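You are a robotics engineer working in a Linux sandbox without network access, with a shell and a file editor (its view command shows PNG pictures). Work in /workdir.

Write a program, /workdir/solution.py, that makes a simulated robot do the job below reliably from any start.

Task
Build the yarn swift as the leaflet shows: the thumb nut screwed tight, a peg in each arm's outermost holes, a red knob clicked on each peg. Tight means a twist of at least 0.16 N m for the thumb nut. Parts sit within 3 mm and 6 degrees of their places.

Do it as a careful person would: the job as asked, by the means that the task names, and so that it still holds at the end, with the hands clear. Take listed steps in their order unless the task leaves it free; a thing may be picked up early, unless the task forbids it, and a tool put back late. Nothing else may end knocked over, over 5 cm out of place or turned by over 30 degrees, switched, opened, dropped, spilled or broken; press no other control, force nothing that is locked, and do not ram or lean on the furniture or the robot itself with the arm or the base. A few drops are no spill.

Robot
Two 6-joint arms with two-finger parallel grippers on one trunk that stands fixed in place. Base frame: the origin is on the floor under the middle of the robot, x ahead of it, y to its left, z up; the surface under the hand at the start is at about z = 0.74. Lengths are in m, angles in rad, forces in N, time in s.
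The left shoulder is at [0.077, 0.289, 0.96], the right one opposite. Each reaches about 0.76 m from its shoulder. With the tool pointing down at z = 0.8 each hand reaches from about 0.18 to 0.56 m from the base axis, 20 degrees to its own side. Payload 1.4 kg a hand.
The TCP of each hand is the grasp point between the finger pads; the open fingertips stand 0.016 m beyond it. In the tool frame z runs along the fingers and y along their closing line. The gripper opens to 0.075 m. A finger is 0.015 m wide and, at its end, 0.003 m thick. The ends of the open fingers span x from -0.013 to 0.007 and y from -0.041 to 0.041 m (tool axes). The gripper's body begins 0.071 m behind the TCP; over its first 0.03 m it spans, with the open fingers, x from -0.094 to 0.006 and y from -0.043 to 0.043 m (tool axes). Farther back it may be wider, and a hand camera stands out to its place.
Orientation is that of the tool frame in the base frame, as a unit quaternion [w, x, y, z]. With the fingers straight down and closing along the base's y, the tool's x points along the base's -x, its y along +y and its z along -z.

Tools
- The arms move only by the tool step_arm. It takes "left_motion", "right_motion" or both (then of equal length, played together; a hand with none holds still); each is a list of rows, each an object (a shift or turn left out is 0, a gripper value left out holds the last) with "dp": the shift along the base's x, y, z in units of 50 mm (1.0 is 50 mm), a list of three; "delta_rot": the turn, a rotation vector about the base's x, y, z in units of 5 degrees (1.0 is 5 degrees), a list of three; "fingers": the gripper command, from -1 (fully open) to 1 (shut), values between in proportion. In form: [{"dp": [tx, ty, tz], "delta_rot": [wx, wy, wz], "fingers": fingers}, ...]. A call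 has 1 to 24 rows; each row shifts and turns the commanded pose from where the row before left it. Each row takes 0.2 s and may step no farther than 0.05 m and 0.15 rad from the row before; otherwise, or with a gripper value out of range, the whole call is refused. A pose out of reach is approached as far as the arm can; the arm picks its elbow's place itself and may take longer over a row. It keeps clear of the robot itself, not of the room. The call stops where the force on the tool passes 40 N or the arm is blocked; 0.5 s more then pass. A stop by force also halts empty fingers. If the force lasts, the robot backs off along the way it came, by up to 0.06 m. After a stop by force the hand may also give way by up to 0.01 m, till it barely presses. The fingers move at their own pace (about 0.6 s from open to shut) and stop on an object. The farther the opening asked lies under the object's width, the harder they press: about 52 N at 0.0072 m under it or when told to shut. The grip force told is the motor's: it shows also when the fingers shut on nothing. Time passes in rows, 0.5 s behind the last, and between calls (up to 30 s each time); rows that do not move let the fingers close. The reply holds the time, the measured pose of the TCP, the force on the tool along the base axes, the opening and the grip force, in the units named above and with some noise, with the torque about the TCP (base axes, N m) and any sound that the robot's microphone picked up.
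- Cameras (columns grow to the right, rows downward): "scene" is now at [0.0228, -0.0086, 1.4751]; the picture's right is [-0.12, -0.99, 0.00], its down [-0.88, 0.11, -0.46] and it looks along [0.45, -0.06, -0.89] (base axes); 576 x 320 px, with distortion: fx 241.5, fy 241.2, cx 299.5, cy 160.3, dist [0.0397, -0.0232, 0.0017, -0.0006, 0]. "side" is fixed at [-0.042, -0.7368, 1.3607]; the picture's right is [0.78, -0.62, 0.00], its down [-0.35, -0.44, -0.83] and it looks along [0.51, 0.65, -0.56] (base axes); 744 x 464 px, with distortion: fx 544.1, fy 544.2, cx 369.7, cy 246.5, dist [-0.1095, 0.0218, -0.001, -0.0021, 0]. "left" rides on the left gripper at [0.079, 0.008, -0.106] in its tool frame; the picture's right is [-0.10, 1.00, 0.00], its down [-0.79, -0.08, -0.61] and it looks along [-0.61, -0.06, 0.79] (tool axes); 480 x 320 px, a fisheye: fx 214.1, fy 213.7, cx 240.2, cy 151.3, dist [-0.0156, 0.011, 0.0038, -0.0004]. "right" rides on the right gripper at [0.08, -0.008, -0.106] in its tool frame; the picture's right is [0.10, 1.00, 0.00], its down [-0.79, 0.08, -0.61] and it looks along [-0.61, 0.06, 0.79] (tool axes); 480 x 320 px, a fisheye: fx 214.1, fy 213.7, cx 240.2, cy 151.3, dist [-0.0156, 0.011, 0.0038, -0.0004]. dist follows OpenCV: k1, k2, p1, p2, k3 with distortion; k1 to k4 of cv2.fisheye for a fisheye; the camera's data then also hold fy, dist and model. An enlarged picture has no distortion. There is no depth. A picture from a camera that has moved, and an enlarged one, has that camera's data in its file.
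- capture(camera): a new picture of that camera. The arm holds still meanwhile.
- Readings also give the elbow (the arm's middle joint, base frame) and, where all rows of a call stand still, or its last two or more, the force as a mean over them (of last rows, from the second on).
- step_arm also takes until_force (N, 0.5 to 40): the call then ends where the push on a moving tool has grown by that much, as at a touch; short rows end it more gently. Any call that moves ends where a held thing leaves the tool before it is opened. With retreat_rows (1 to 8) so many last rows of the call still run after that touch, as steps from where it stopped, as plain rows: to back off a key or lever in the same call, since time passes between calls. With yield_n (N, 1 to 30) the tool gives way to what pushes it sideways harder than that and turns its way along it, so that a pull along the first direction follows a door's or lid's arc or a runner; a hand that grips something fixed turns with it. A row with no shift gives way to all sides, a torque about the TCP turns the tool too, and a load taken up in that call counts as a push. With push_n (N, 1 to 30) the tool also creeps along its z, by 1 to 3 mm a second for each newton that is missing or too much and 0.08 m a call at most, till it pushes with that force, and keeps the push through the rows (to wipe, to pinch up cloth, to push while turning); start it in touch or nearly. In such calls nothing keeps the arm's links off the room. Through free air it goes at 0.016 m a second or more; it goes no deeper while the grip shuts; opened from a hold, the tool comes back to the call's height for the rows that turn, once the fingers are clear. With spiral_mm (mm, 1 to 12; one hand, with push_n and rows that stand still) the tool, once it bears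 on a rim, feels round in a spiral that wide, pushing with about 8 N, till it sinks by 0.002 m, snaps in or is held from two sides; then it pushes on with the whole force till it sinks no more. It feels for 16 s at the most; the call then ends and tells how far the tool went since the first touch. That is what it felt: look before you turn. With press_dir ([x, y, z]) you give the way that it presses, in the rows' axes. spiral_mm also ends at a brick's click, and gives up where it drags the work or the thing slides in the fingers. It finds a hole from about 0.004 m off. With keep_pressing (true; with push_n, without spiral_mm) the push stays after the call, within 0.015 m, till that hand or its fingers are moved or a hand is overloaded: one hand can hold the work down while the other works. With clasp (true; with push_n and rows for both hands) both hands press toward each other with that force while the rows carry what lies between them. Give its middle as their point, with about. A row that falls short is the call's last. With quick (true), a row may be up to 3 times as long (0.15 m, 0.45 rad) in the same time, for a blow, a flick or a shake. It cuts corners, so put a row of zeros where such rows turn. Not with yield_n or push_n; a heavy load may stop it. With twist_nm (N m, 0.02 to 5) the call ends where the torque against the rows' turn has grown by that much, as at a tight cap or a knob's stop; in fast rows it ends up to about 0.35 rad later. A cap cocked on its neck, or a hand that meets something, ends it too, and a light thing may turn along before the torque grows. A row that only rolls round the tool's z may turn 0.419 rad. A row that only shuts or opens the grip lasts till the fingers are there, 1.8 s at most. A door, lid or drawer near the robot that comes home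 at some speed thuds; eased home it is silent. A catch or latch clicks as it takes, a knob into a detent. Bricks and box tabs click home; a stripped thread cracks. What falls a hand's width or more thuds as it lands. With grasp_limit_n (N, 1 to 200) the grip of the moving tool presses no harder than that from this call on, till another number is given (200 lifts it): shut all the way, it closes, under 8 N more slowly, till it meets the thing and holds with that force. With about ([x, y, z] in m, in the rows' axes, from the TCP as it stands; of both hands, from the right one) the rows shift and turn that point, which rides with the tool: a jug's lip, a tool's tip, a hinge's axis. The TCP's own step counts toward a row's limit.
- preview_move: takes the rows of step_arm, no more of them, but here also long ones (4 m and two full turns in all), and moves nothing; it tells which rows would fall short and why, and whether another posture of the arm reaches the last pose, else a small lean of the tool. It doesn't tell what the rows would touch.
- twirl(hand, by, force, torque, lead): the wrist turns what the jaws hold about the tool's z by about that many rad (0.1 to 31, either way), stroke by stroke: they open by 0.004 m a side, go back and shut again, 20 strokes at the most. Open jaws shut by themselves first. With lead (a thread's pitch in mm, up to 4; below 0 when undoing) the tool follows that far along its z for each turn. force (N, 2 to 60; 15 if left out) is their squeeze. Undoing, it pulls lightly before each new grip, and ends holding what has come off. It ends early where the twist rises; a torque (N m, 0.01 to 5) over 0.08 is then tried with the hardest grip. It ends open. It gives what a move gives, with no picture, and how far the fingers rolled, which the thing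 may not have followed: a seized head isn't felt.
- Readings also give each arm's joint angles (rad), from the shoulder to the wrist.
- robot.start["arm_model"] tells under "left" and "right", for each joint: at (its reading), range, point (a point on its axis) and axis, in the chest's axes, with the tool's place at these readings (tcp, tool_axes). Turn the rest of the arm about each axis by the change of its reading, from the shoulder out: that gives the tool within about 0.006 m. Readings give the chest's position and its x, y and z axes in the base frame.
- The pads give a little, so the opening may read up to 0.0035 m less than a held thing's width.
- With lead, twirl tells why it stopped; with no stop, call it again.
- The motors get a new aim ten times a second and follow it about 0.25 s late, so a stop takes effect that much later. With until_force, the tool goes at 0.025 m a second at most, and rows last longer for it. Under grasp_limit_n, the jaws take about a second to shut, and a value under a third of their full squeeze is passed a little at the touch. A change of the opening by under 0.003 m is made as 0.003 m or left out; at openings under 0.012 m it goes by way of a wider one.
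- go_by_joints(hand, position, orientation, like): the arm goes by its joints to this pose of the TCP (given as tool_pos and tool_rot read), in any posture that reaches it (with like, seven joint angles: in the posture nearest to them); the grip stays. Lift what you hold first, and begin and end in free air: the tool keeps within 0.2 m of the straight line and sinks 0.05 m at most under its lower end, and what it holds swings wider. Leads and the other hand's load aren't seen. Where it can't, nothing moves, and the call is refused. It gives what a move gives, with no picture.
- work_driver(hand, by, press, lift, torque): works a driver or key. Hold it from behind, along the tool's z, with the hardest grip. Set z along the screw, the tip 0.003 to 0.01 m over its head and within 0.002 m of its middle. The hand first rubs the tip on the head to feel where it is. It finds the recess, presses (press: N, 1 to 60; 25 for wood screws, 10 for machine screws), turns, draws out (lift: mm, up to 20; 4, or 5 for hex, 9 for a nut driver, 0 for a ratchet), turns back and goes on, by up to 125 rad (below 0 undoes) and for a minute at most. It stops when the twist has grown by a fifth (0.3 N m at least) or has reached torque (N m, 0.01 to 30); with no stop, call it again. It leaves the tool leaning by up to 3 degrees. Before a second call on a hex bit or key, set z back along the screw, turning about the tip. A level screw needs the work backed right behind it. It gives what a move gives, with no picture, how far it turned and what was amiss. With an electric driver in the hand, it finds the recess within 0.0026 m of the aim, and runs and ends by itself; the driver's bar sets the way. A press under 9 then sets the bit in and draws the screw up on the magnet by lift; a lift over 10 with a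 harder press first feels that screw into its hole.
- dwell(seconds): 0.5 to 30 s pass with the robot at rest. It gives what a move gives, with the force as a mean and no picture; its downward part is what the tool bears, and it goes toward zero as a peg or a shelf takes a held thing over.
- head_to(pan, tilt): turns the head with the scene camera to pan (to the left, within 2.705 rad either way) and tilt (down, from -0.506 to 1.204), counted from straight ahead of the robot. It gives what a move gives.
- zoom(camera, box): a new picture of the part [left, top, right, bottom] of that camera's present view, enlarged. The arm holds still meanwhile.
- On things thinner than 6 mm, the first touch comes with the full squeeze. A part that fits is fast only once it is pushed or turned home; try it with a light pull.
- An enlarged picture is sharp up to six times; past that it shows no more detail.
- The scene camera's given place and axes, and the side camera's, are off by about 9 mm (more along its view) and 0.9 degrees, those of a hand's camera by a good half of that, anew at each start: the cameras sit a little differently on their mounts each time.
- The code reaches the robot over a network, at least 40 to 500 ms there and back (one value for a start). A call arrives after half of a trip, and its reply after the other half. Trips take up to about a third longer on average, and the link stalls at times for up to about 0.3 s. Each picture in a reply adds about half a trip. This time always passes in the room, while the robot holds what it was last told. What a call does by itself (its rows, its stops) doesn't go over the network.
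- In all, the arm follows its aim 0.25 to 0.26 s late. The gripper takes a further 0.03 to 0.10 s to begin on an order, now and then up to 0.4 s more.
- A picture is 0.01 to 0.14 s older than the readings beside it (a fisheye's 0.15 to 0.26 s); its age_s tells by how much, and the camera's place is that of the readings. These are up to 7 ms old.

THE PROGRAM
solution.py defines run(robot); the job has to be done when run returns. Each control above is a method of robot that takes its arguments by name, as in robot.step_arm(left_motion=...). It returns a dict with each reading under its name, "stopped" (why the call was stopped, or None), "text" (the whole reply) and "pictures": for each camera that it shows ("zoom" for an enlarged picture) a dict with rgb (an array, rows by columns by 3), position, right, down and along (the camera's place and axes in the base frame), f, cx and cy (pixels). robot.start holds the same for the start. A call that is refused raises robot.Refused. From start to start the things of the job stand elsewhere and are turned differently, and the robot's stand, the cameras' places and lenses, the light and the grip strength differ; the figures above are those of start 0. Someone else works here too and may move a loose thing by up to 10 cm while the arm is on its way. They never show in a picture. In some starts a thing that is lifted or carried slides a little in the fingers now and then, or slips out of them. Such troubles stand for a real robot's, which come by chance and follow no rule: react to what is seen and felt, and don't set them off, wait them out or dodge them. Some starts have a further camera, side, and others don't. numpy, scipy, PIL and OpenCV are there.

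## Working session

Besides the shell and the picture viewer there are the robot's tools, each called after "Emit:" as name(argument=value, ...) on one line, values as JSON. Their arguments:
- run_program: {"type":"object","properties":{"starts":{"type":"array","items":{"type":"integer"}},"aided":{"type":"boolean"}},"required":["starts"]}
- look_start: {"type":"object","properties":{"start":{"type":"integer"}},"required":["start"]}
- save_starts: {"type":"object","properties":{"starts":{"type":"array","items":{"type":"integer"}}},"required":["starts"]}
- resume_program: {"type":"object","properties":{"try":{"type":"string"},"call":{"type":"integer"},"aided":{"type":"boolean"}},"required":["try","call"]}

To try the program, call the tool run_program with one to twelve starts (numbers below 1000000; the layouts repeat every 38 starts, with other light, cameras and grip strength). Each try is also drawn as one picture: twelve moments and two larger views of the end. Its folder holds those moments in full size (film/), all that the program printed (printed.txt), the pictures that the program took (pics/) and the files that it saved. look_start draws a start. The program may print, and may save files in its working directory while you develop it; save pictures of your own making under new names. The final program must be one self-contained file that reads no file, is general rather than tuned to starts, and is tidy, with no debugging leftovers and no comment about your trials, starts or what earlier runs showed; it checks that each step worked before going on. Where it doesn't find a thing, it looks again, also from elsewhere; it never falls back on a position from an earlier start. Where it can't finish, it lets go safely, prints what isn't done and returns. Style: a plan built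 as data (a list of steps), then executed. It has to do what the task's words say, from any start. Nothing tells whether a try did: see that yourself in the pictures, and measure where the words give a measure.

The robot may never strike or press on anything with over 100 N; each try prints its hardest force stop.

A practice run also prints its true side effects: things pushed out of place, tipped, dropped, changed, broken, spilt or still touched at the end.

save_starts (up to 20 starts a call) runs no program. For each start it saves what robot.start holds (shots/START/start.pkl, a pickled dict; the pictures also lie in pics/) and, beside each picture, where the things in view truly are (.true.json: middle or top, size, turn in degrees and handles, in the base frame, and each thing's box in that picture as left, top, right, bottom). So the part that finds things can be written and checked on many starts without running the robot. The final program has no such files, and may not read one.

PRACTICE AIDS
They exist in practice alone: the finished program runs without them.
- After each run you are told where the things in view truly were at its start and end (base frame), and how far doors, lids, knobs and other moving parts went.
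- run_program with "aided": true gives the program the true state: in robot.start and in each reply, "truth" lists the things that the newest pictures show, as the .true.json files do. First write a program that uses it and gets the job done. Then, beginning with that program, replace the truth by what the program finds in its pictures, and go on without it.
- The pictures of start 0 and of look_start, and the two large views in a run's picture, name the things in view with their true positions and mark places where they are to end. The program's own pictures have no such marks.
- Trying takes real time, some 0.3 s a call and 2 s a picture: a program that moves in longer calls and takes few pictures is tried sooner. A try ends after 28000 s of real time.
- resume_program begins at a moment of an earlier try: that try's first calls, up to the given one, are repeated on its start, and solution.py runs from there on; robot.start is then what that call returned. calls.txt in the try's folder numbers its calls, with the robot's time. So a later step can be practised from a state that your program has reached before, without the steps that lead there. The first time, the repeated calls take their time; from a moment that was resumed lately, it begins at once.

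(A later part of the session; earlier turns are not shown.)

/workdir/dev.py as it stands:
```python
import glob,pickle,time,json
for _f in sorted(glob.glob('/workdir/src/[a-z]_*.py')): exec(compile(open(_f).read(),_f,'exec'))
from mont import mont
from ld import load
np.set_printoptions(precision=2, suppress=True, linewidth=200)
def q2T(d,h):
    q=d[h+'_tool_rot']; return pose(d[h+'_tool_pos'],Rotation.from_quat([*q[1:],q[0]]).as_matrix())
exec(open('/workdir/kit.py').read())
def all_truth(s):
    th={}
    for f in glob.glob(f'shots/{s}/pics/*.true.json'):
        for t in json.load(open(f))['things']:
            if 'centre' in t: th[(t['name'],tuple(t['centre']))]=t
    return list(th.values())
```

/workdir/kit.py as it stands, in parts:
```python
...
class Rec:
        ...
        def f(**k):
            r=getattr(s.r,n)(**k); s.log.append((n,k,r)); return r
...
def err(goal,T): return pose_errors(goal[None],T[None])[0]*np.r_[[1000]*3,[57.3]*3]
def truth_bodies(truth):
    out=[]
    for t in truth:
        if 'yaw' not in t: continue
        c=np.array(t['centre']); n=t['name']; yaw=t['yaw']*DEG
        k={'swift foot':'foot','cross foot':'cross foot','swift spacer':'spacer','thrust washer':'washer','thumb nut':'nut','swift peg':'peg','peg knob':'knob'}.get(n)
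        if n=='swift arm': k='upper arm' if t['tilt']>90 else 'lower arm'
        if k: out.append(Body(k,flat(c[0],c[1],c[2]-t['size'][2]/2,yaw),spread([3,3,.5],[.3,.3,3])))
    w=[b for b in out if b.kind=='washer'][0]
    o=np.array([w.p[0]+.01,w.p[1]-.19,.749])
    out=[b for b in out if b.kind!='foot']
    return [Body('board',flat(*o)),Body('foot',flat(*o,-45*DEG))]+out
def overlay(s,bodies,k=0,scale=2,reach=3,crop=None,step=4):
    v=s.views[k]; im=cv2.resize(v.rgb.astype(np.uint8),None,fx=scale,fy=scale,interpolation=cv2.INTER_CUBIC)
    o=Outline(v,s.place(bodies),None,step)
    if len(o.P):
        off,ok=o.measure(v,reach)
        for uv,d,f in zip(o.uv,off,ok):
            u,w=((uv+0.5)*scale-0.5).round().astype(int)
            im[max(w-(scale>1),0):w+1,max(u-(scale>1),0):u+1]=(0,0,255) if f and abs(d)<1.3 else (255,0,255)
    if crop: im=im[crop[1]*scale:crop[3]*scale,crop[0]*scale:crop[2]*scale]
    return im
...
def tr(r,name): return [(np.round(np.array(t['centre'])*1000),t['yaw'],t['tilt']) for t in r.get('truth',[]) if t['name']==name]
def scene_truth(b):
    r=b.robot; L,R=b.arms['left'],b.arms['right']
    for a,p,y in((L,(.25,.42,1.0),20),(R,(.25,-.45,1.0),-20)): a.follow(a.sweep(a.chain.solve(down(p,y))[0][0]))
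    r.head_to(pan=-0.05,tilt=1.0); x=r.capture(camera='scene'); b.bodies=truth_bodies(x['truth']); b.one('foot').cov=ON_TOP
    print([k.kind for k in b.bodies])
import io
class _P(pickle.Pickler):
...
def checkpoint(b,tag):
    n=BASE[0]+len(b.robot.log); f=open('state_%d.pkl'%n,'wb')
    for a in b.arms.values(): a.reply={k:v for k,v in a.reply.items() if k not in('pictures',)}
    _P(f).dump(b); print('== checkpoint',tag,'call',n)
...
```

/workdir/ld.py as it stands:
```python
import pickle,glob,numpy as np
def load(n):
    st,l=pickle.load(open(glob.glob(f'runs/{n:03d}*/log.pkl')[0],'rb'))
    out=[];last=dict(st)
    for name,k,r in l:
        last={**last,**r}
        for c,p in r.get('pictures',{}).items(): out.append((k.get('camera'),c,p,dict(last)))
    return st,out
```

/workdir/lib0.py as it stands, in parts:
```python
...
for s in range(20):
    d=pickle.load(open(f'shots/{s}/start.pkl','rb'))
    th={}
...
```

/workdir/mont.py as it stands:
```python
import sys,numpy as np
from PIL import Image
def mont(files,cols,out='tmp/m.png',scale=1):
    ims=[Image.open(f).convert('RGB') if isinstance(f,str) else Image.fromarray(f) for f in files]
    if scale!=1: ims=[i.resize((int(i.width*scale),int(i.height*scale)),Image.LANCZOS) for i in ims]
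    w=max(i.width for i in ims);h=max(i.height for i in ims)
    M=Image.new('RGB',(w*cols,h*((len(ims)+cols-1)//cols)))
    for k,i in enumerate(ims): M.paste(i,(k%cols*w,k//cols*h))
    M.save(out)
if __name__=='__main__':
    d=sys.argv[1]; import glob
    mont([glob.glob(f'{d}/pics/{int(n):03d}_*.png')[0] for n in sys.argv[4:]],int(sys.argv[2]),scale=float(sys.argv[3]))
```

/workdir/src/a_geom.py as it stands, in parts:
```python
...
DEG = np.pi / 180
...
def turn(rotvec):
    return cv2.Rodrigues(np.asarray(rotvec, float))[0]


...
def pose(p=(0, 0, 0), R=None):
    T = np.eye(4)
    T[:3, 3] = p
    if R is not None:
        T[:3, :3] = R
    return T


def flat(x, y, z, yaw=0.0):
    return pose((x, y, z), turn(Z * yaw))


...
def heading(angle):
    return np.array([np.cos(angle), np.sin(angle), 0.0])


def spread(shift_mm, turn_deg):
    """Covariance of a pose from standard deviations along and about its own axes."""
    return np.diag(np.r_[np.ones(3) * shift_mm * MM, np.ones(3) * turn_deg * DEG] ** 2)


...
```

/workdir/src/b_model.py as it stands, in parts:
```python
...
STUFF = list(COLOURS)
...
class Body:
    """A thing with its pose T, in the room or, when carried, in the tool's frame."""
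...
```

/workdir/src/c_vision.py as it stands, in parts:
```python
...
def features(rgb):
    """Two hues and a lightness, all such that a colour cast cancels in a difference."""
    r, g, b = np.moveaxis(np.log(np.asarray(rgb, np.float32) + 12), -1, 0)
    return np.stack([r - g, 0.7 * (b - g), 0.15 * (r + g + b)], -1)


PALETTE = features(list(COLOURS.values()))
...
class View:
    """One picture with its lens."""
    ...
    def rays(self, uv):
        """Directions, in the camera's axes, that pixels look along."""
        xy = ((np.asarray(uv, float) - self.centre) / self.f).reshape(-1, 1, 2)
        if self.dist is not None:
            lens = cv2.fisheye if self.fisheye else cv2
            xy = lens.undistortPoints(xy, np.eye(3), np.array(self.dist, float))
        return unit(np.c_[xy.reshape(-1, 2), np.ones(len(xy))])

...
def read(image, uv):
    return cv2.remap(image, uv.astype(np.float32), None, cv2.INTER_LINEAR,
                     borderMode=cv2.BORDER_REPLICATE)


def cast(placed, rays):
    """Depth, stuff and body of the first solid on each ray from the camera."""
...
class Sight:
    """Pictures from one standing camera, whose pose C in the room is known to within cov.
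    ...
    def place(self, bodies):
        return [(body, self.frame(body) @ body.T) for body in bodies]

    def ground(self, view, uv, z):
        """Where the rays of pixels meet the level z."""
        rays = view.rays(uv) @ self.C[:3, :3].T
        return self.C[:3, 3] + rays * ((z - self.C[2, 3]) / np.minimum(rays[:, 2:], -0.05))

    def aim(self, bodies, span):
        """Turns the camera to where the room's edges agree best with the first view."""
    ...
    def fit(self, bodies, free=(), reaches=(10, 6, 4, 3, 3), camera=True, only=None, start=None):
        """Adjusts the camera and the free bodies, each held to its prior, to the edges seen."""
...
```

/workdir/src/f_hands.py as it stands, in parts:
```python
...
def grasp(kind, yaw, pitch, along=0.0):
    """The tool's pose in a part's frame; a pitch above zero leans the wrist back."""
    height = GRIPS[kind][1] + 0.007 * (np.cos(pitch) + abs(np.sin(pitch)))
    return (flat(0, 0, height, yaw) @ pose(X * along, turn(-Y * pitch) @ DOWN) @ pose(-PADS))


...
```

```bash
cd /workdir
python3 - <<'E'
p='/workdir/kit.py'; s=open(p).read()
a=s.index('def truth_bodies'); b=s.index('def overlay')
s=s[:a]+'''def truth_bodies(truth):
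    out=[]; seen=set()
    w=[t for t in truth if t['name']=='thrust washer'][0]['centre']; o=np.array([w[0]+.01,w[1]-.19,.749])
    for t in truth:
        if 'yaw' not in t or (t['name'],tuple(t['centre'])) in seen: continue
        seen.add((t['name'],tuple(t['centre'])))
        c=np.array(t['centre']); n=t['name']; yaw=t['yaw']*DEG
        k={'cross foot':'cross foot','swift spacer':'spacer','thrust washer':'washer','thumb nut':'nut','swift peg':'peg','peg knob':'knob'}.get(n)
        if n=='swift arm': k='upper arm' if t['tilt']>90 else 'lower arm'
        if not k: continue
        R=turn(Z*yaw)
        if 5<t['tilt']<170:
            d=c-o; out_=np.array([-1.,0,0]) if d[0]<-140 else np.array([1.,0,0]) if d[0]>160 else np.array([0,np.sign(d[1]),0])
            out_=np.array([-1.,0,0]) if d[0]<-.14 else np.array([1.,0,0]) if d[0]>.16 else out_
            if t['tilt']>80: out_=heading(yaw)
            R=turn(np.cross(Z,out_)*t['tilt']*DEG)@turn(Z*np.arctan2(out_[1],out_[0]))
        out.append(Body(k,pose(c-R[:,2]*t['size'][2]/2,R),spread([3,3,.5],[.3,.3,3])))
    return [Body('board',flat(*o)),Body('foot',flat(*o,-45*DEG),spread([3,3,.5],[.3,.3,3]))]+out
'''+s[b:]
a=s.index('def scene_truth'); b=s.index('import io'); s=s[:a]+s[b:]
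open(p,'w').write(s)
E
cat > t9.py <<'E'
exec(open('dev.py').read())
import collections
S=collections.defaultdict(list)
def stats(pic,B,tag):
    v=View(pic); s=Sight([v],v.T,spread(9,1)); s.aim(B,3*DEG); 
    if s.fit(B)<.45: return
    u,w=np.meshgrid(np.arange(v.size[0]),np.arange(v.size[1])); uv=np.c_[u.ravel(),w.ravel()]
    d,st,ow=cast(s.place(B),v.rays(uv)); f=v.features.reshape(-1,3)
    lab=(st*100+ow+1).reshape(u.shape).astype(np.float32); core=(cv2.erode(lab,np.ones((3,3)))==cv2.dilate(lab,np.ones((3,3)))).ravel()
    green=(f[:,0]<-.08)&(f[:,1]<0)&(st==0); mat=np.median(f[green],0); S['MAT'].append(mat); S['matsd'].append(f[green&core].std(0))
    for i,b in enumerate(B[1:],1):
        k=core&(ow==i)&(st==b.solids[0].stuff)
        if k.sum()>5 and b.support>.4: S[b.kind].append(np.median(f[k],0)-mat)
        elif k.sum()>30: print(tag,b.kind,round(b.support,2),end='; ')
        k=(ow==i)&(st==STUFF.index('hole'))&core
        if k.sum()>3: S['hole '+b.kind].append(np.median(f[k],0)-mat)
    P=s.ground(v,uv,.74)-B[0].p; k=(ow==0)&(st==1)&(abs(P[:,1])<.46)&(P[:,0]>-.18)&(P[:,0]<.19); S['table'].append(np.median(f[k],0)-mat)
for s in (0,3,6,7,8,19):
    st,l=pickle.load(open(f'runs/026_start{s}/log.pkl','rb')); B=truth_bodies(all_truth(s))
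    for n,k,r in l:
        if n=='zoom' and k['camera']=='scene': stats(r['pictures']['zoom'],B,s)
print()
for s in range(20): stats(pickle.load(open(f'shots/{s}/start.pkl','rb'))['pictures']['side'],truth_bodies(all_truth(s)),s)
print()
for k,v in S.items(): print(k,len(v),np.median(v,0),np.std(v,0),np.min(v,0),np.max(v,0))
print({k:(PALETTE[i]-PALETTE[0]).round(2).tolist() for i,k in enumerate(STUFF)})
E
python3 t9.py 2>&1 | cut -c1-700
```

```text
numpy/_core/fromnumeric.py:3860: RuntimeWarning: Mean of empty slice.
  return _methods._mean(a, axis=axis, dtype=dtype,
numpy/_core/_methods.py:136: RuntimeWarning: invalid value encountered in divide
  ret = um.true_divide(
numpy/_core/_methods.py:222: RuntimeWarning: Degrees of freedom <= 0 for slice
  ret = _var(a, axis=axis, dtype=dtype, out=out, ddof=ddof,
numpy/_core/_methods.py:180: RuntimeWarning: invalid value encountered in divide
  arrmean = um.true_divide(arrmean, div, out=arrmean,
numpy/_core/_methods.py:211: RuntimeWarning: invalid value encountered in divide
  ret = um.true_divide(
6 nut 0.33; 19 nut 0.12; 19 knob 0.15; 
1 washer 0.22; 2 foot 0.06; 2 upper arm 0.32; 2 nut 0.18; 2 knob 0.0; 3 upper arm 0.31; 3 peg 0.33; 4 cross foot 0.35; 7 foot 0.37; 7 peg 0.25; 8 cross foot 0.32; 10 upper arm 0.35; 10 nut 0.25; 12 peg 0.4; 12 peg 0.33; 14 lower arm 0.16; 14 upper arm 0.38; 
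MAT 32 [nan nan nan] [nan nan nan] [nan nan nan] [nan nan nan]
matsd 32 [nan nan nan] [nan nan nan] [nan nan nan] [nan nan nan]
foot 30 [nan nan nan] [nan nan nan] [nan nan nan] [nan nan nan]
cross foot 26 [nan nan nan] [nan nan nan] [nan nan nan] [nan nan nan]
hole cross foot 6 [ 0.49 -0.06 -0.74] [0.09 0.03 0.06] [ 0.32 -0.13 -0.77] [ 0.57 -0.03 -0.6 ]
spacer 27 [nan nan nan] [nan nan nan] [nan nan nan] [nan nan nan]
hole spacer 8 [ 0.59 -0.23 -0.5 ] [0.09 0.04 0.06] [ 0.48 -0.27 -0.6 ] [ 0.77 -0.15 -0.42]
washer 26 [nan nan nan] [nan nan nan] [nan nan nan] [nan nan nan]
lower arm 31 [nan nan nan] [nan nan nan] [nan nan nan] [nan nan nan]
hole lower arm 14 [ 0.47 -0.23 -0.37] [0.03 0.03 0.06] [ 0.43 -0.32 -0.45] [ 0.52 -0.18 -0.29]
upper arm 28 [nan nan nan] [nan nan nan] [nan nan nan] [nan nan nan]
hole upper arm 30 [nan nan nan] [nan nan nan] [nan nan nan] [nan nan nan]
nut 22 [nan nan nan] [nan nan nan] [nan nan nan] [nan nan nan]
hole nut 7 [ 0.52 -0.49 -0.67] [0.11 0.18 0.17] [ 0.24 -0.69 -0.74] [ 0.59 -0.13 -0.22]
knob 107 [nan nan nan] [nan nan nan] [nan nan nan] [nan nan nan]
table 32 [nan nan nan] [nan nan nan] [nan nan nan] [nan nan nan]
peg 100 [nan nan nan] [nan nan nan] [nan nan nan] [nan nan nan]
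{'mat': [0.0, 0.0, 0.0], 'wood': [0.49000000953674316, -0.11999999731779099, 0.03999999910593033], 'dark': [0.6200000047683716, -0.03999999910593033, -0.1599999964237213], 'rim': [0.5400000214576721, -0.07999999821186066, -0.1599999964237213], 'steel': [0.23000000417232513, 0.12999999523162842, 0.03999999910593033], 'white': [0.2800000011920929, 0.15000000596046448, 0.2199999988079071], 'brass': [0.47999998927116394, -0.7599999904632568, -0.20999999344348907], 'red': [1.5199999809265137, 0.09000000357627869, -0.25999999046325684], 'hole': [0.49000000953674316, -0.05999999865889549, -0.44999998807907104], 'finger': [0.25999999046325684, 0.14000000059604645, -0.28999999165534973], 'paper': [0.
```

```bash
cd /workdir; ls; wc -l src/*.py; cat src/a_geom.py src/b_model.py
```

```text
an1.py
base.py
dev.py
e1.py
e2.py
e3.py
e4.py
e5.py
kin.py
kit.py
last.sh
ld.py
lib0.py
mk.py
mont.py
pics
pre.py
runs
shots
solution.py
src
start0
t1.py
t2.py
t3.py
t4.py
t5.py
t6.py
t7.py
t8.py
t9.py
tmp
x_common.py
  126 src/a_geom.py
  175 src/b_model.py
  266 src/c_vision.py
  211 src/d_arm.py
   76 src/e_bench.py
  140 src/f_hands.py
  994 total
"""Builds the yarn swift: feet, spacer, washer, arms, thumb nut, pegs and knobs.

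The arms are soft and their readings are degrees off, so every fine move is aimed by
fitting a solid model of the kit to the hand camera's pictures. The job itself is the
list PLAN at the end of the file.
"""
import copy
import itertools

import cv2
import numpy as np
from scipy.spatial import ConvexHull
from scipy.spatial.transform import Rotation

MM = 0.001
DEG = np.pi / 180
X, Y, Z = np.eye(3)


# --------------------------------------------------------------------------- rigid motions

def unit(v):
    return v / (np.linalg.norm(v, axis=-1, keepdims=True) + 1e-12)


def turn(rotvec):
    return cv2.Rodrigues(np.asarray(rotvec, float))[0]


def rotvec(R):
    return Rotation.from_matrix(R).as_rotvec()


def squared(R):
    """The rotation nearest to a matrix of rounded axes."""
    return Rotation.from_matrix(R).as_matrix()


def pose(p=(0, 0, 0), R=None):
    T = np.eye(4)
    T[:3, 3] = p
    if R is not None:
        T[:3, :3] = R
    return T


def flat(x, y, z, yaw=0.0):
    return pose((x, y, z), turn(Z * yaw))


def inv(T):
    return pose(-T[:3, :3].T @ T[:3, 3], T[:3, :3].T)


def apply(T, points):
    return np.asarray(points) @ T[:3, :3].T + T[:3, 3]


def twist(d):
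    """The motion that a six-vector (shift, turn) stands for."""
    return pose(d[:3], turn(d[3:]))


def untwist(T):
    return np.r_[T[:3, 3], rotvec(T[:3, :3])]


def shifted(T, v):
    return pose(T[:3, 3] + v, T[:3, :3])


def turned(T, w, about):
    R = turn(w)
    return pose(about + R @ (T[:3, 3] - about), R @ T[:3, :3])


def pose_errors(goals, poses):
    """Shift and turn, in base axes, from each pose to its goal."""
    turns = Rotation.from_matrix(goals[:, :3, :3] @ poses[:, :3, :3].transpose(0, 2, 1))
    return np.c_[goals[:, :3, 3] - poses[:, :3, 3], turns.as_rotvec()]


def nudged(poses, error):
    """Poses shifted and turned, each about its own origin, by a six-vector in base axes."""
    poses = np.array(poses)
    poses[..., :3, 3] += error[:3]
    poses[..., :3, :3] = turn(error[3:]) @ poses[..., :3, :3]
    return poses


def swing(a, b):
    """The shortest turn, as a rotation vector, from direction a to direction b."""
    axis = np.cross(a, b)
    if np.linalg.norm(axis) < 1e-9 and a @ b < 0:
        return np.pi * unit(np.cross(a, [0.3, 0.5, 0.8]))
    return unit(axis) * np.arctan2(np.linalg.norm(axis), a @ b)


def yaw_of(T):
    return np.arctan2(T[1, 0], T[0, 0])


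def tilt_of(T):
    return np.arccos(np.clip(T[2, 2], -1, 1))


def wrap(angle, period=2 * np.pi):
    return (angle + period / 2) % period - period / 2


def heading(angle):
    return np.array([np.cos(angle), np.sin(angle), 0.0])


def spread(shift_mm, turn_deg):
    """Covariance of a pose from standard deviations along and about its own axes."""
    return np.diag(np.r_[np.ones(3) * shift_mm * MM, np.ones(3) * turn_deg * DEG] ** 2)


def carry_over(cov, T):
    """A covariance given in one frame, seen from the frame that stands at T in it."""
    R, p = T[:3, :3], T[:3, 3]
    A = np.zeros((6, 6))
    A[:3, :3] = A[3:, 3:] = R.T
    A[:3, 3:] = R.T @ np.cross(np.eye(3), p).T
    return A @ cov @ A.T


# --------------------------------------------------------------------------- the solid model

COLOURS = {"mat": (125, 165, 130), "wood": (205, 160, 105), "dark": (135, 90, 65),
           "rim": (130, 95, 65), "steel": (150, 155, 150), "white": (240, 235, 235),
           "brass": (160, 125, 25), "red": (190, 45, 40), "hole": (60, 45, 30),
           "finger": (68, 68, 66), "paper": (205, 200, 190), "unknown": (128, 128, 128)}
STUFF = list(COLOURS)


class Solid:
    """A convex solid of one stuff, given by its corners in mm."""

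    def __init__(self, corners, stuff, edges=True):
        corners = np.asarray(corners, float) * MM
        hull = ConvexHull(corners)
        self.stuff = STUFF.index(stuff)
        self.corners = corners[hull.vertices]
        self.centre = (corners.max(0) + corners.min(0)) / 2
        self.radius = np.linalg.norm(corners - self.centre, axis=1).max()
        self.planes = np.unique(np.round(hull.equations, 7), axis=0)
        pieces = []
        for face, (simplex, others) in enumerate(zip(hull.simplices, hull.neighbors)):
            for k, other in enumerate(others):
                n, m = hull.equations[face, :3], hull.equations[other, :3]
                if other > face and n @ m < 0.99999:
                    a, b = corners[np.delete(simplex, k)]
                    t = np.linspace(0, 1, int(np.linalg.norm(b - a) / 0.008) + 2)[:, None]
                    line = a + t * (b - a)
                    pieces += [(p, q, n, m) for p, q in zip(line, line[1:])]
        self.pieces = np.array(pieces).reshape(-1, 4, 3)
        ends = self.pieces[:, :2].reshape(-1, 3)
        self.samples = ends[np.unique(np.round(ends / 0.004), axis=0, return_index=True)[1]]
        if not edges:
            self.pieces = self.pieces[:0]

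    def hit(self, origin, rays):
        """How far each ray goes before it enters the solid (inf if it never does)."""
        depth = np.full(len(rays), np.inf)
        to_centre = self.centre - origin
        near = np.flatnonzero(to_centre @ to_centre - (rays @ to_centre) ** 2 < self.radius ** 2)
        slope = rays[near] @ self.planes[:, :3].T
        t = -(self.planes[:, :3] @ origin + self.planes[:, 3]) / np.where(slope == 0, 1e-12, slope)
        enter = np.where(slope < 0, t, -np.inf).max(1)
        leave = np.where(slope >= 0, t, np.inf).min(1)
        inside = (enter < leave) & (enter > 0)
        depth[near[inside]] = enter[inside]
        return depth

    def moved(self, T):
        other = copy.copy(self)
        other.corners, other.centre = apply(T, self.corners), apply(T, self.centre)
        other.samples = apply(T, self.samples)
        normals = self.planes[:, :3] @ T[:3, :3].T
        other.planes = np.c_[normals, self.planes[:, 3] - normals @ T[:3, 3]]
        other.pieces = self.pieces @ T[:3, :3].T + np.outer([1, 1, 0, 0], T[:3, 3])
        return other

    def gap(self, points):
        """A lower bound of each point's distance from the solid; below zero inside it."""
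        return (points @ self.planes[:, :3].T + self.planes[:, 3]).max(1)


def box(x, y, z, stuff, edges=True):
    return Solid(list(itertools.product(x, y, z)), stuff, edges)


def lathe(profile, stuff, x=0.0, sides=32, edges=True):
    """A turned solid from (radius, height) pairs."""
    angles = np.arange(sides) * 2 * np.pi / sides
    grow = 2 / (1 + np.cos(np.pi / sides))
    return Solid([(x + grow * r * np.cos(a), grow * r * np.sin(a), z)
                  for r, z in profile for a in angles], stuff, edges)


def bore(radius, low, high, x=0.0):
    """A hole, drawn as a dark disc just under either face."""
    return lathe([(radius, low + 0.8), (radius, high - 0.8)], "hole", x, 20)


def bar(length, stuff, notch_up, holes=()):
    """A half-lapped bar with its origin under its middle."""
    half, lap = length / 2, (0, 9) if notch_up else (9, 18)
    ends = [box((s * NOTCH, s * half), (-15, 15), (0, 18), stuff) for s in (-1, 1)]
    return (ends + [box((-NOTCH, NOTCH), (-15, 15), lap, stuff), bore(4.35, *lap)]
            + [bore(4.35, 0, 18, s * x) for x in holes for s in (-1, 1)])


def finger(side):
    """One finger in the tool's axes, with its inner face at y = 0."""
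    def slab(*levels):
        return [(x, side * y, z) for level, z in levels for x, y in level]
    return [Solid(slab(*levels), "finger") for levels in zip(FINGER, FINGER[1:])]


NOTCH = 15.6
HOLES = (100, 130, 160)
FINGER = [([(6.0, 0), (6.0, 2.7), (-6.7, 2.7), (-6.7, 0)], 16.0),
          ([(6.3, 0.95), (6.3, 7.6), (-30.8, 5.3), (-30.8, 0.95)], -11.5),
          ([(8.0, 4.1), (8.0, 27.5), (-73.6, 12.0), (-73.6, 4.1)], -62.0)]
SHAPES = {
    "board": [box((-150, 170), (-410, 410), (-1, 0), "mat"),
              box((-150, 170), (-410, 410), (-9, -1), "rim", edges=False),
              box((-900, 900), (-1200, 1200), (-30, -9), "wood", edges=False),
              box((41, 69), (-390, -210), (0, 18), "wood")],
    "foot": bar(250, "dark", True)[:3] + [lathe([(3.85, 9), (3.85, 89.2), (3.05, 90)], "steel", sides=20)],
    "cross foot": bar(250, "dark", False),
    "lower arm": bar(360, "wood", True, HOLES),
    "upper arm": bar(360, "wood", False, HOLES),
    "spacer": [lathe([(19, 0), (20, 1), (20, 7), (16, 13)], "wood"),
               lathe([(16, 12), (16, 22)], "wood"),
               lathe([(16, 21), (20, 27), (20, 33), (19, 34)], "wood"), bore(4.35, 0, 34)],
    "washer": [lathe([(16.5, 0), (17, 0.5), (17, 5.5), (16.5, 6)], "white")],
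    "nut": [lathe([(11.6, 0), (13.5, 2), (13.5, 17), (11.6, 19)], "brass"), bore(4.8, 0, 19)],
    "peg": [lathe([(3, 0), (4, 1), (4, 15)], "dark", sides=20),
            lathe([(7, 15), (7, 82)], "dark", sides=24),
            lathe([(3, 82), (3, 88), (2.3, 89)], "dark", sides=16)],
    "knob": [lathe([(11.4, 0), (12, 1), (12, 10), (11.6, 12), (10, 16), (6.5, 19), (2, 20)],
                   "red", sides=24)],
    "gripper": [box((-94, 10), (-50, 50), (-100, -63), "finger", edges=False),
                lathe([(36, -210), (36, -100)], "finger", x=-44, sides=12, edges=False)],
    "camera": [box((60, 100), (-26, 26), (-135, -90), "finger", edges=False)],
    "leaflet": [Solid([(x, y, z) for x, z in ((178, -9), (328, 251), (380, -9)) for y in (-450, 450)],
                      "paper", edges=False)],
    "platform": [box((-80, 157), (-432, 432), (805, 865), "finger", edges=False)],
}
FINGERS = {side: finger(side) for side in (1, -1)}


class Body:
    """A thing with its pose T, in the room or, when carried, in the tool's frame."""

    def __init__(self, kind, T, cov=None, carried=False):
        self.kind, self.T, self.cov, self.carried = kind, T, cov, carried
        self.solids = list(SHAPES[kind])
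        self.support, self.seen = 0.0, 0

    @property
    def p(self):
        return self.T[:3, 3]

    def join(self, other, T):
        """Takes another body in as a fixed part of this one, at T in this one's frame."""
        self.solids += [solid.moved(T) for solid in other.solids]


def gripper(opening):
    hand = Body("gripper", pose(), spread(5, 0.5), carried=True)
    for side, solids in FINGERS.items():
        hand.solids += [solid.moved(pose(Y * side * opening / 2)) for solid in solids]
    return hand


class Room:
    """The solids of some bodies, to measure gaps from."""

    def __init__(self, bodies):
        self.solids = [solid.moved(body.T) for body in bodies for solid in body.solids
                       if solid.stuff != STUFF.index("hole")]
        self.centres = np.array([solid.centre for solid in self.solids])
        self.radii = np.array([solid.radius for solid in self.solids])

    def gap(self, solids, T, enough=0.03):
        """The smallest gap, up to enough, between the room and solids that stand at T."""
        least, back = enough, inv(T)
        for mine in solids:
            centre = apply(T, mine.centre)
            apart = np.linalg.norm(self.centres - centre, axis=1) - self.radii - mine.radius
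            for k in np.flatnonzero(apart < least):
                theirs = self.solids[k]
                if theirs.gap(centre[None])[0] < mine.radius + least:
                    least = min(least, theirs.gap(apply(T, mine.samples)).min(),
                                mine.gap(apply(back, theirs.samples)).min())
        return least
```

```bash
cd /workdir; cat src/c_vision.py
```

```text
# --------------------------------------------------------------------------- fitting pictures

def features(rgb):
    """Two hues and a lightness, all such that a colour cast cancels in a difference."""
    r, g, b = np.moveaxis(np.log(np.asarray(rgb, np.float32) + 12), -1, 0)
    return np.stack([r - g, 0.7 * (b - g), 0.15 * (r + g + b)], -1)


PALETTE = features(list(COLOURS.values()))
SWELL = 0.25 * MM                                         # how much an outline may be off its model all round


class View:
    """One picture with its lens."""

    def __init__(self, picture):
        self.rgb = np.asarray(picture["rgb"], np.float32)
        self.smooth = cv2.GaussianBlur(self.rgb, (0, 0), 0.7)
        self.features = features(self.smooth)
        self.f = np.array([picture["f"], picture.get("fy", picture["f"])])
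        self.centre = np.array([picture["cx"], picture["cy"]])
        self.size = np.array(self.rgb.shape[1::-1])
        self.dist, self.fisheye = picture.get("dist"), picture.get("model") == "fisheye"
        axes = np.column_stack([picture["right"], picture["down"], picture["along"]])
        self.T = pose(picture["position"], Rotation.from_matrix(axes).as_matrix())

    def project(self, P):
        """Pixels of points given in the camera's axes."""
        xy, z, k = P[..., :2], P[..., 2:], self.dist
        if self.fisheye:
            r = np.linalg.norm(xy, axis=-1, keepdims=True) + 1e-12
            t = np.arctan2(r, z)
            xy = xy / r * t * np.polyval([k[3], k[2], k[1], k[0], 1], t * t)
        else:
            xy = xy / np.maximum(z, 1e-4)
            if k is not None:
                r = np.minimum((xy ** 2).sum(-1, keepdims=True), 2.5)
                x, y = xy[..., :1], xy[..., 1:]
                xy = xy * np.polyval([k[4], k[1], k[0], 1], r) + np.concatenate(
                    [2 * k[2] * x * y + k[3] * (r + 2 * x * x),
                     k[2] * (r + 2 * y * y) + 2 * k[3] * x * y], -1)
        return xy * self.f + self.centre

    def rays(self, uv):
        """Directions, in the camera's axes, that pixels look along."""
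        xy = ((np.asarray(uv, float) - self.centre) / self.f).reshape(-1, 1, 2)
        if self.dist is not None:
            lens = cv2.fisheye if self.fisheye else cv2
            xy = lens.undistortPoints(xy, np.eye(3), np.array(self.dist, float))
        return unit(np.c_[xy.reshape(-1, 2), np.ones(len(xy))])

    def shows(self, uv, margin=3):
        inside = ((uv > margin) & (uv < self.size - 1 - margin)).all(-1)
        if self.fisheye:
            inside &= np.linalg.norm(uv - self.centre, axis=-1) < 0.48 * self.size[0] - margin
        return inside


def read(image, uv):
    return cv2.remap(image, uv.astype(np.float32), None, cv2.INTER_LINEAR,
                     borderMode=cv2.BORDER_REPLICATE)


def cast(placed, rays):
    """Depth, stuff and body of the first solid on each ray from the camera."""
    depth = np.full(len(rays), np.inf)
    stuff, owner = np.full(len(rays), STUFF.index("unknown")), np.full(len(rays), -1)
    for index, (body, M) in enumerate(placed):
        origin, local = inv(M)[:3, 3], rays @ M[:3, :3]
        for solid in body.solids:
            d = solid.hit(origin, local) - (0.002 if solid.stuff == STUFF.index("hole") else 0)
            nearer = d < depth
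            depth[nearer], stuff[nearer], owner[nearer] = d[nearer], solid.stuff, index
    return depth, stuff, owner


class Outline:
    """Points on the edges that a view should show, with the contrast expected across each."""

    def __init__(self, view, placed, only=None, step=4.0):
        found = [np.zeros((0, 8))]
        for index, (body, M) in enumerate(placed):
            if only is None or body in only:
                found += [self._contour(view, solid, M, index, step) for solid in body.solids]
        found = np.vstack(found)
        P, out, owner, stuff = found[:, :3], found[:, 3:6], found[:, 6].astype(int), found[:, 7]
        far = np.linalg.norm(P, axis=1)
        aside = out * far[:, None] / view.f[0]
        depth, seen, whose = (a.reshape(4, -1) for a in cast(
            placed, unit(np.vstack([P + k * aside for k in (-2.0, -0.6, 0.6, 3.0)]))))
        contrast = PALETTE[seen[2]] - PALETTE[seen[1]]
        keep = ((seen[0] == stuff) & (seen[1] == stuff) & (whose[1] == owner)
                & (np.abs(depth[1] - far) < 0.008) & (depth[2] > far - 0.003)
                & (seen[2] == seen[3]) & (seen[2] != STUFF.index("unknown"))
                & (np.linalg.norm(contrast, axis=1) > 0.12))
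        self.P, self.out, self.owner = P[keep], out[keep], owner[keep]
        self.contrast = contrast[keep] / (contrast[keep] ** 2).sum(1, keepdims=True)
        self.uv = view.project(self.P)
        along = view.project(self.P + 1e-5 * np.cross(self.out, unit(self.P))) - self.uv
        normal = unit(along[:, ::-1] * [1, -1])
        across = ((view.project(self.P + 1e-5 * self.out) - self.uv) * normal).sum(1) / 1e-5
        self.normal, self.scale = normal * np.sign(across)[:, None], np.abs(across)

    @staticmethod
    def _contour(view, solid, M, index, step):
        origin = inv(M)[:3, 3]
        a, b, n, m = solid.pieces.transpose(1, 0, 2)
        rim = (((a - origin) * n).sum(1) > 0) != (((a - origin) * m).sum(1) > 0)
        if solid.stuff == STUFF.index("hole"):
            rim = (np.abs(n[:, 2] - m[:, 2]) > 0.5) & (np.abs(a[:, 2] - origin[2])
                                                       < np.abs(solid.centre[2] - origin[2]))
        a, b, outward = apply(M, a[rim]), apply(M, b[rim]), (n + m)[rim]
        ua, ub = view.project(a), view.project(b)
        length = np.linalg.norm(ub - ua, axis=1) * (view.shows(ua, -20) | view.shows(ub, -20))
        length = np.cumsum(np.minimum(length, 100) * (a[:, 2] > 0.01))
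        if not len(length) or length[-1] < step:
            return np.zeros((0, 8))
        marks = np.arange(step / 2, length[-1], step)
        k = np.searchsorted(length, marks)
        t = (length[k] - marks) / np.diff(np.r_[0, length])[k]
        P = b[k] + t[:, None] * (a - b)[k]
        out = unit(np.cross((b - a)[k], P))
        if solid.stuff == STUFF.index("hole"):
            outward = outward * [1, 1, 0]
        out *= np.sign((out * (outward[k] @ M[:3, :3].T)).sum(1))[:, None]
        rows = np.c_[P, out, np.full(len(P), index), np.full(len(P), solid.stuff)]
        return rows[view.shows(view.project(P))]

    def likeness(self, change):
        """How well changes of colour, one row for each point, agree with the expected ones."""
        wanted = self.contrast[:, None]
        share = (change * wanted).sum(-1)
        amiss = np.sqrt(np.maximum((change ** 2).sum(-1) * (wanted ** 2).sum(-1) - share ** 2, 0))
        return share - 0.5 * amiss

    def measure(self, view, reach):
        """How many pixels outward each edge truly lies, and whether it was found."""
        s = np.arange(-reach - 3, reach + 4)
        profile = read(view.features, self.uv[:, None] + s[:, None] * self.normal[:, None])
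        like = self.likeness(profile[:, 4:] - profile[:, :-4])
        peak = (like[:, 1:-1] >= like[:, :-2]) & (like[:, 1:-1] >= like[:, 2:])
        like, s = like[:, 1:-1] * peak, s[3:-3]
        best = (np.minimum(like, 0.8) * np.exp(-0.6 * (s / reach) ** 2)).argmax(1)
        offset, found = s[best].astype(float), like[np.arange(len(best)), best] > 0.25
        fine = np.arange(-2.5, 2.6, 0.5)
        for _ in range(2):
            colour = read(view.smooth, self.uv[:, None]
                          + (offset[:, None] + fine)[..., None] * self.normal[:, None])
            inner, outer = colour[:, :2].mean(1, keepdims=True), colour[:, -2:].mean(1, keepdims=True)
            share = ((colour - inner) * (outer - inner)).sum(-1) / (((outer - inner) ** 2).sum(-1) + 1)
            offset += np.clip(5.5 * (0.5 - np.clip(share, 0, 1).mean(1)), -1, 1)
        return offset, found

    def scan(self, view, motions, width):
        """Mean likeness of the outline after each of many motions in the camera's axes."""
        if not len(self.P):
            return np.zeros(len(motions))
        uv = view.project(np.einsum("mij,nj->nmi", motions[:, :3, :3], self.P) + motions[:, :3, 3])
        blurred = cv2.GaussianBlur(view.features, (0, 0), 0.5 * width)
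        aside = width * self.normal[:, None]
        like = self.likeness(read(blurred, uv + aside) - read(blurred, uv - aside))
        return (np.clip(like, 0, 0.8) * view.shows(uv)).mean(0)


class Sight:
    """Pictures from one standing camera, whose pose C in the room is known to within cov.

    mount is the camera's pose in the tool's frame, where carried bodies are given.
    """

    def __init__(self, views, C, cov, mount=None):
        self.views, self.C, self.cov, self.mount = list(views), C, cov, mount

    def frame(self, body):
        return inv(self.mount if body.carried else self.C)

    def place(self, bodies):
        return [(body, self.frame(body) @ body.T) for body in bodies]

    def ground(self, view, uv, z):
        """Where the rays of pixels meet the level z."""
        rays = view.rays(uv) @ self.C[:3, :3].T
        return self.C[:3, 3] + rays * ((z - self.C[2, 3]) / np.minimum(rays[:, 2:], -0.05))

    def aim(self, bodies, span):
        """Turns the camera to where the room's edges agree best with the first view."""
        view = self.views[0]
        for span, count in ((span, 15), (span / 5, 7)):
            outline = Outline(view, self.place(bodies), [b for b in bodies if not b.carried], 9)
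            grid = np.linspace(-span, span, count)
            turns = list(itertools.product(grid, grid, np.linspace(-span, span, 5) * 0.7))
            motions = np.array([pose(R=turn(w)) for w in turns])
            score = outline.scan(view, motions, max(2.0, view.f[0] * (grid[1] - grid[0]) * 0.7))
            self.C = self.C @ inv(motions[score.argmax()])

    def seek(self, body, bodies, poses, width=2.5, view=0):
        """Moves a body to the best of many poses near its own; gives that pose's score."""
        outline = Outline(self.views[view], self.place(bodies), [body], 5)
        frame = self.frame(body)
        score = outline.scan(self.views[view], frame @ np.array(poses) @ inv(frame @ body.T), width)
        body.T = poses[int(score.argmax())]
        return score.max()

    def fit(self, bodies, free=(), reaches=(10, 6, 4, 3, 3), camera=True, only=None, start=None):
        """Adjusts the camera and the free bodies, each held to its prior, to the edges seen."""
        movers = list(free)
        priors = [self.C if start is None else start] + [b.T for b in movers]
        weights = [np.linalg.inv(c) for c in [self.cov if camera else np.eye(6) * 1e-14]
                   + [b.cov for b in movers]]
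        for reach in reaches:
            placed = self.place(bodies)
            rows, offsets, owners, shown = [np.zeros((0, 6 + 7 * len(movers)))], [[]], [[]], [[]]
            for view in self.views:
                outline = Outline(view, placed, only, 3.0 if view.fisheye else 5.0)
                if len(outline.P):
                    closer = 1.0 if view is self.views[0] or reach < 4 else 1.5
                    offset, found = outline.measure(view, int(reach * closer))
                    rows.append(self._slopes(outline, placed, movers)[found])
                    offsets.append(offset[found])
                    owners.append(outline.owner[found])
                    shown.append(outline.owner)
            J, r = np.vstack(rows), np.concatenate(offsets)
            drift = np.concatenate([untwist(inv(T0) @ T) for T0, T in
                                    zip(priors, [self.C] + [b.T for b in movers])]
                                   + [np.zeros(len(movers))])
            prior = np.eye(len(drift)) / SWELL ** 2
            for k, w in enumerate(weights):
                prior[6 * k:6 * k + 6, 6 * k:6 * k + 6] = w
            d = np.zeros(len(drift))
            for width in np.array([1.0, 0.7, 0.5, 0.4, 0.3, 0.25]) * reach:
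                w = 0.5 / (1 + ((r - J @ d) / width) ** 2) ** 2
                H = J.T @ (J * w[:, None]) + prior
                d = np.linalg.solve(H, J.T @ (w * r) - prior @ drift)
            self.C = self.C @ twist(d[:6])
            for k, body in enumerate(movers, 1):
                body.T = body.T @ twist(d[6 * k:6 * k + 6])
        agree = np.concatenate(owners)[np.abs(r - J @ d) < 1.3]
        shown, posterior = np.concatenate(shown), np.linalg.inv(H)
        for index, body in enumerate(bodies):
            if only is None or body in only:
                body.seen = int((shown == index).sum())
                body.support = (agree == index).sum() / max(body.seen, 1)
        if camera:
            self.doubt = posterior[:6, :6]
        for k, body in enumerate(movers, 1):
            body.doubt = posterior[6 * k:6 * k + 6, 6 * k:6 * k + 6]
        return len(agree) / max(len(shown), 1)

    @staticmethod
    def _slopes(outline, placed, movers):
        """Pixels that each edge point moves outward for each motion of camera and bodies,
        and for each body's swelling."""
        g = outline.out * outline.scale[:, None]
        J = np.zeros((len(g), 6 + 7 * len(movers)))
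        for index, (body, M) in enumerate(placed):
            mine = outline.owner == index
            P, G = outline.P[mine], g[mine]
            if not body.carried:
                J[mine, :6] = -np.c_[G, np.cross(P, G)]
            if body in movers:
                k = 6 + 6 * movers.index(body)
                J[mine, k:k + 6] = np.c_[G @ M[:3, :3], np.cross(P - M[:3, 3], G) @ M[:3, :3]]
                J[mine, movers.index(body) - len(movers)] = outline.scale[mine]
        return J
```

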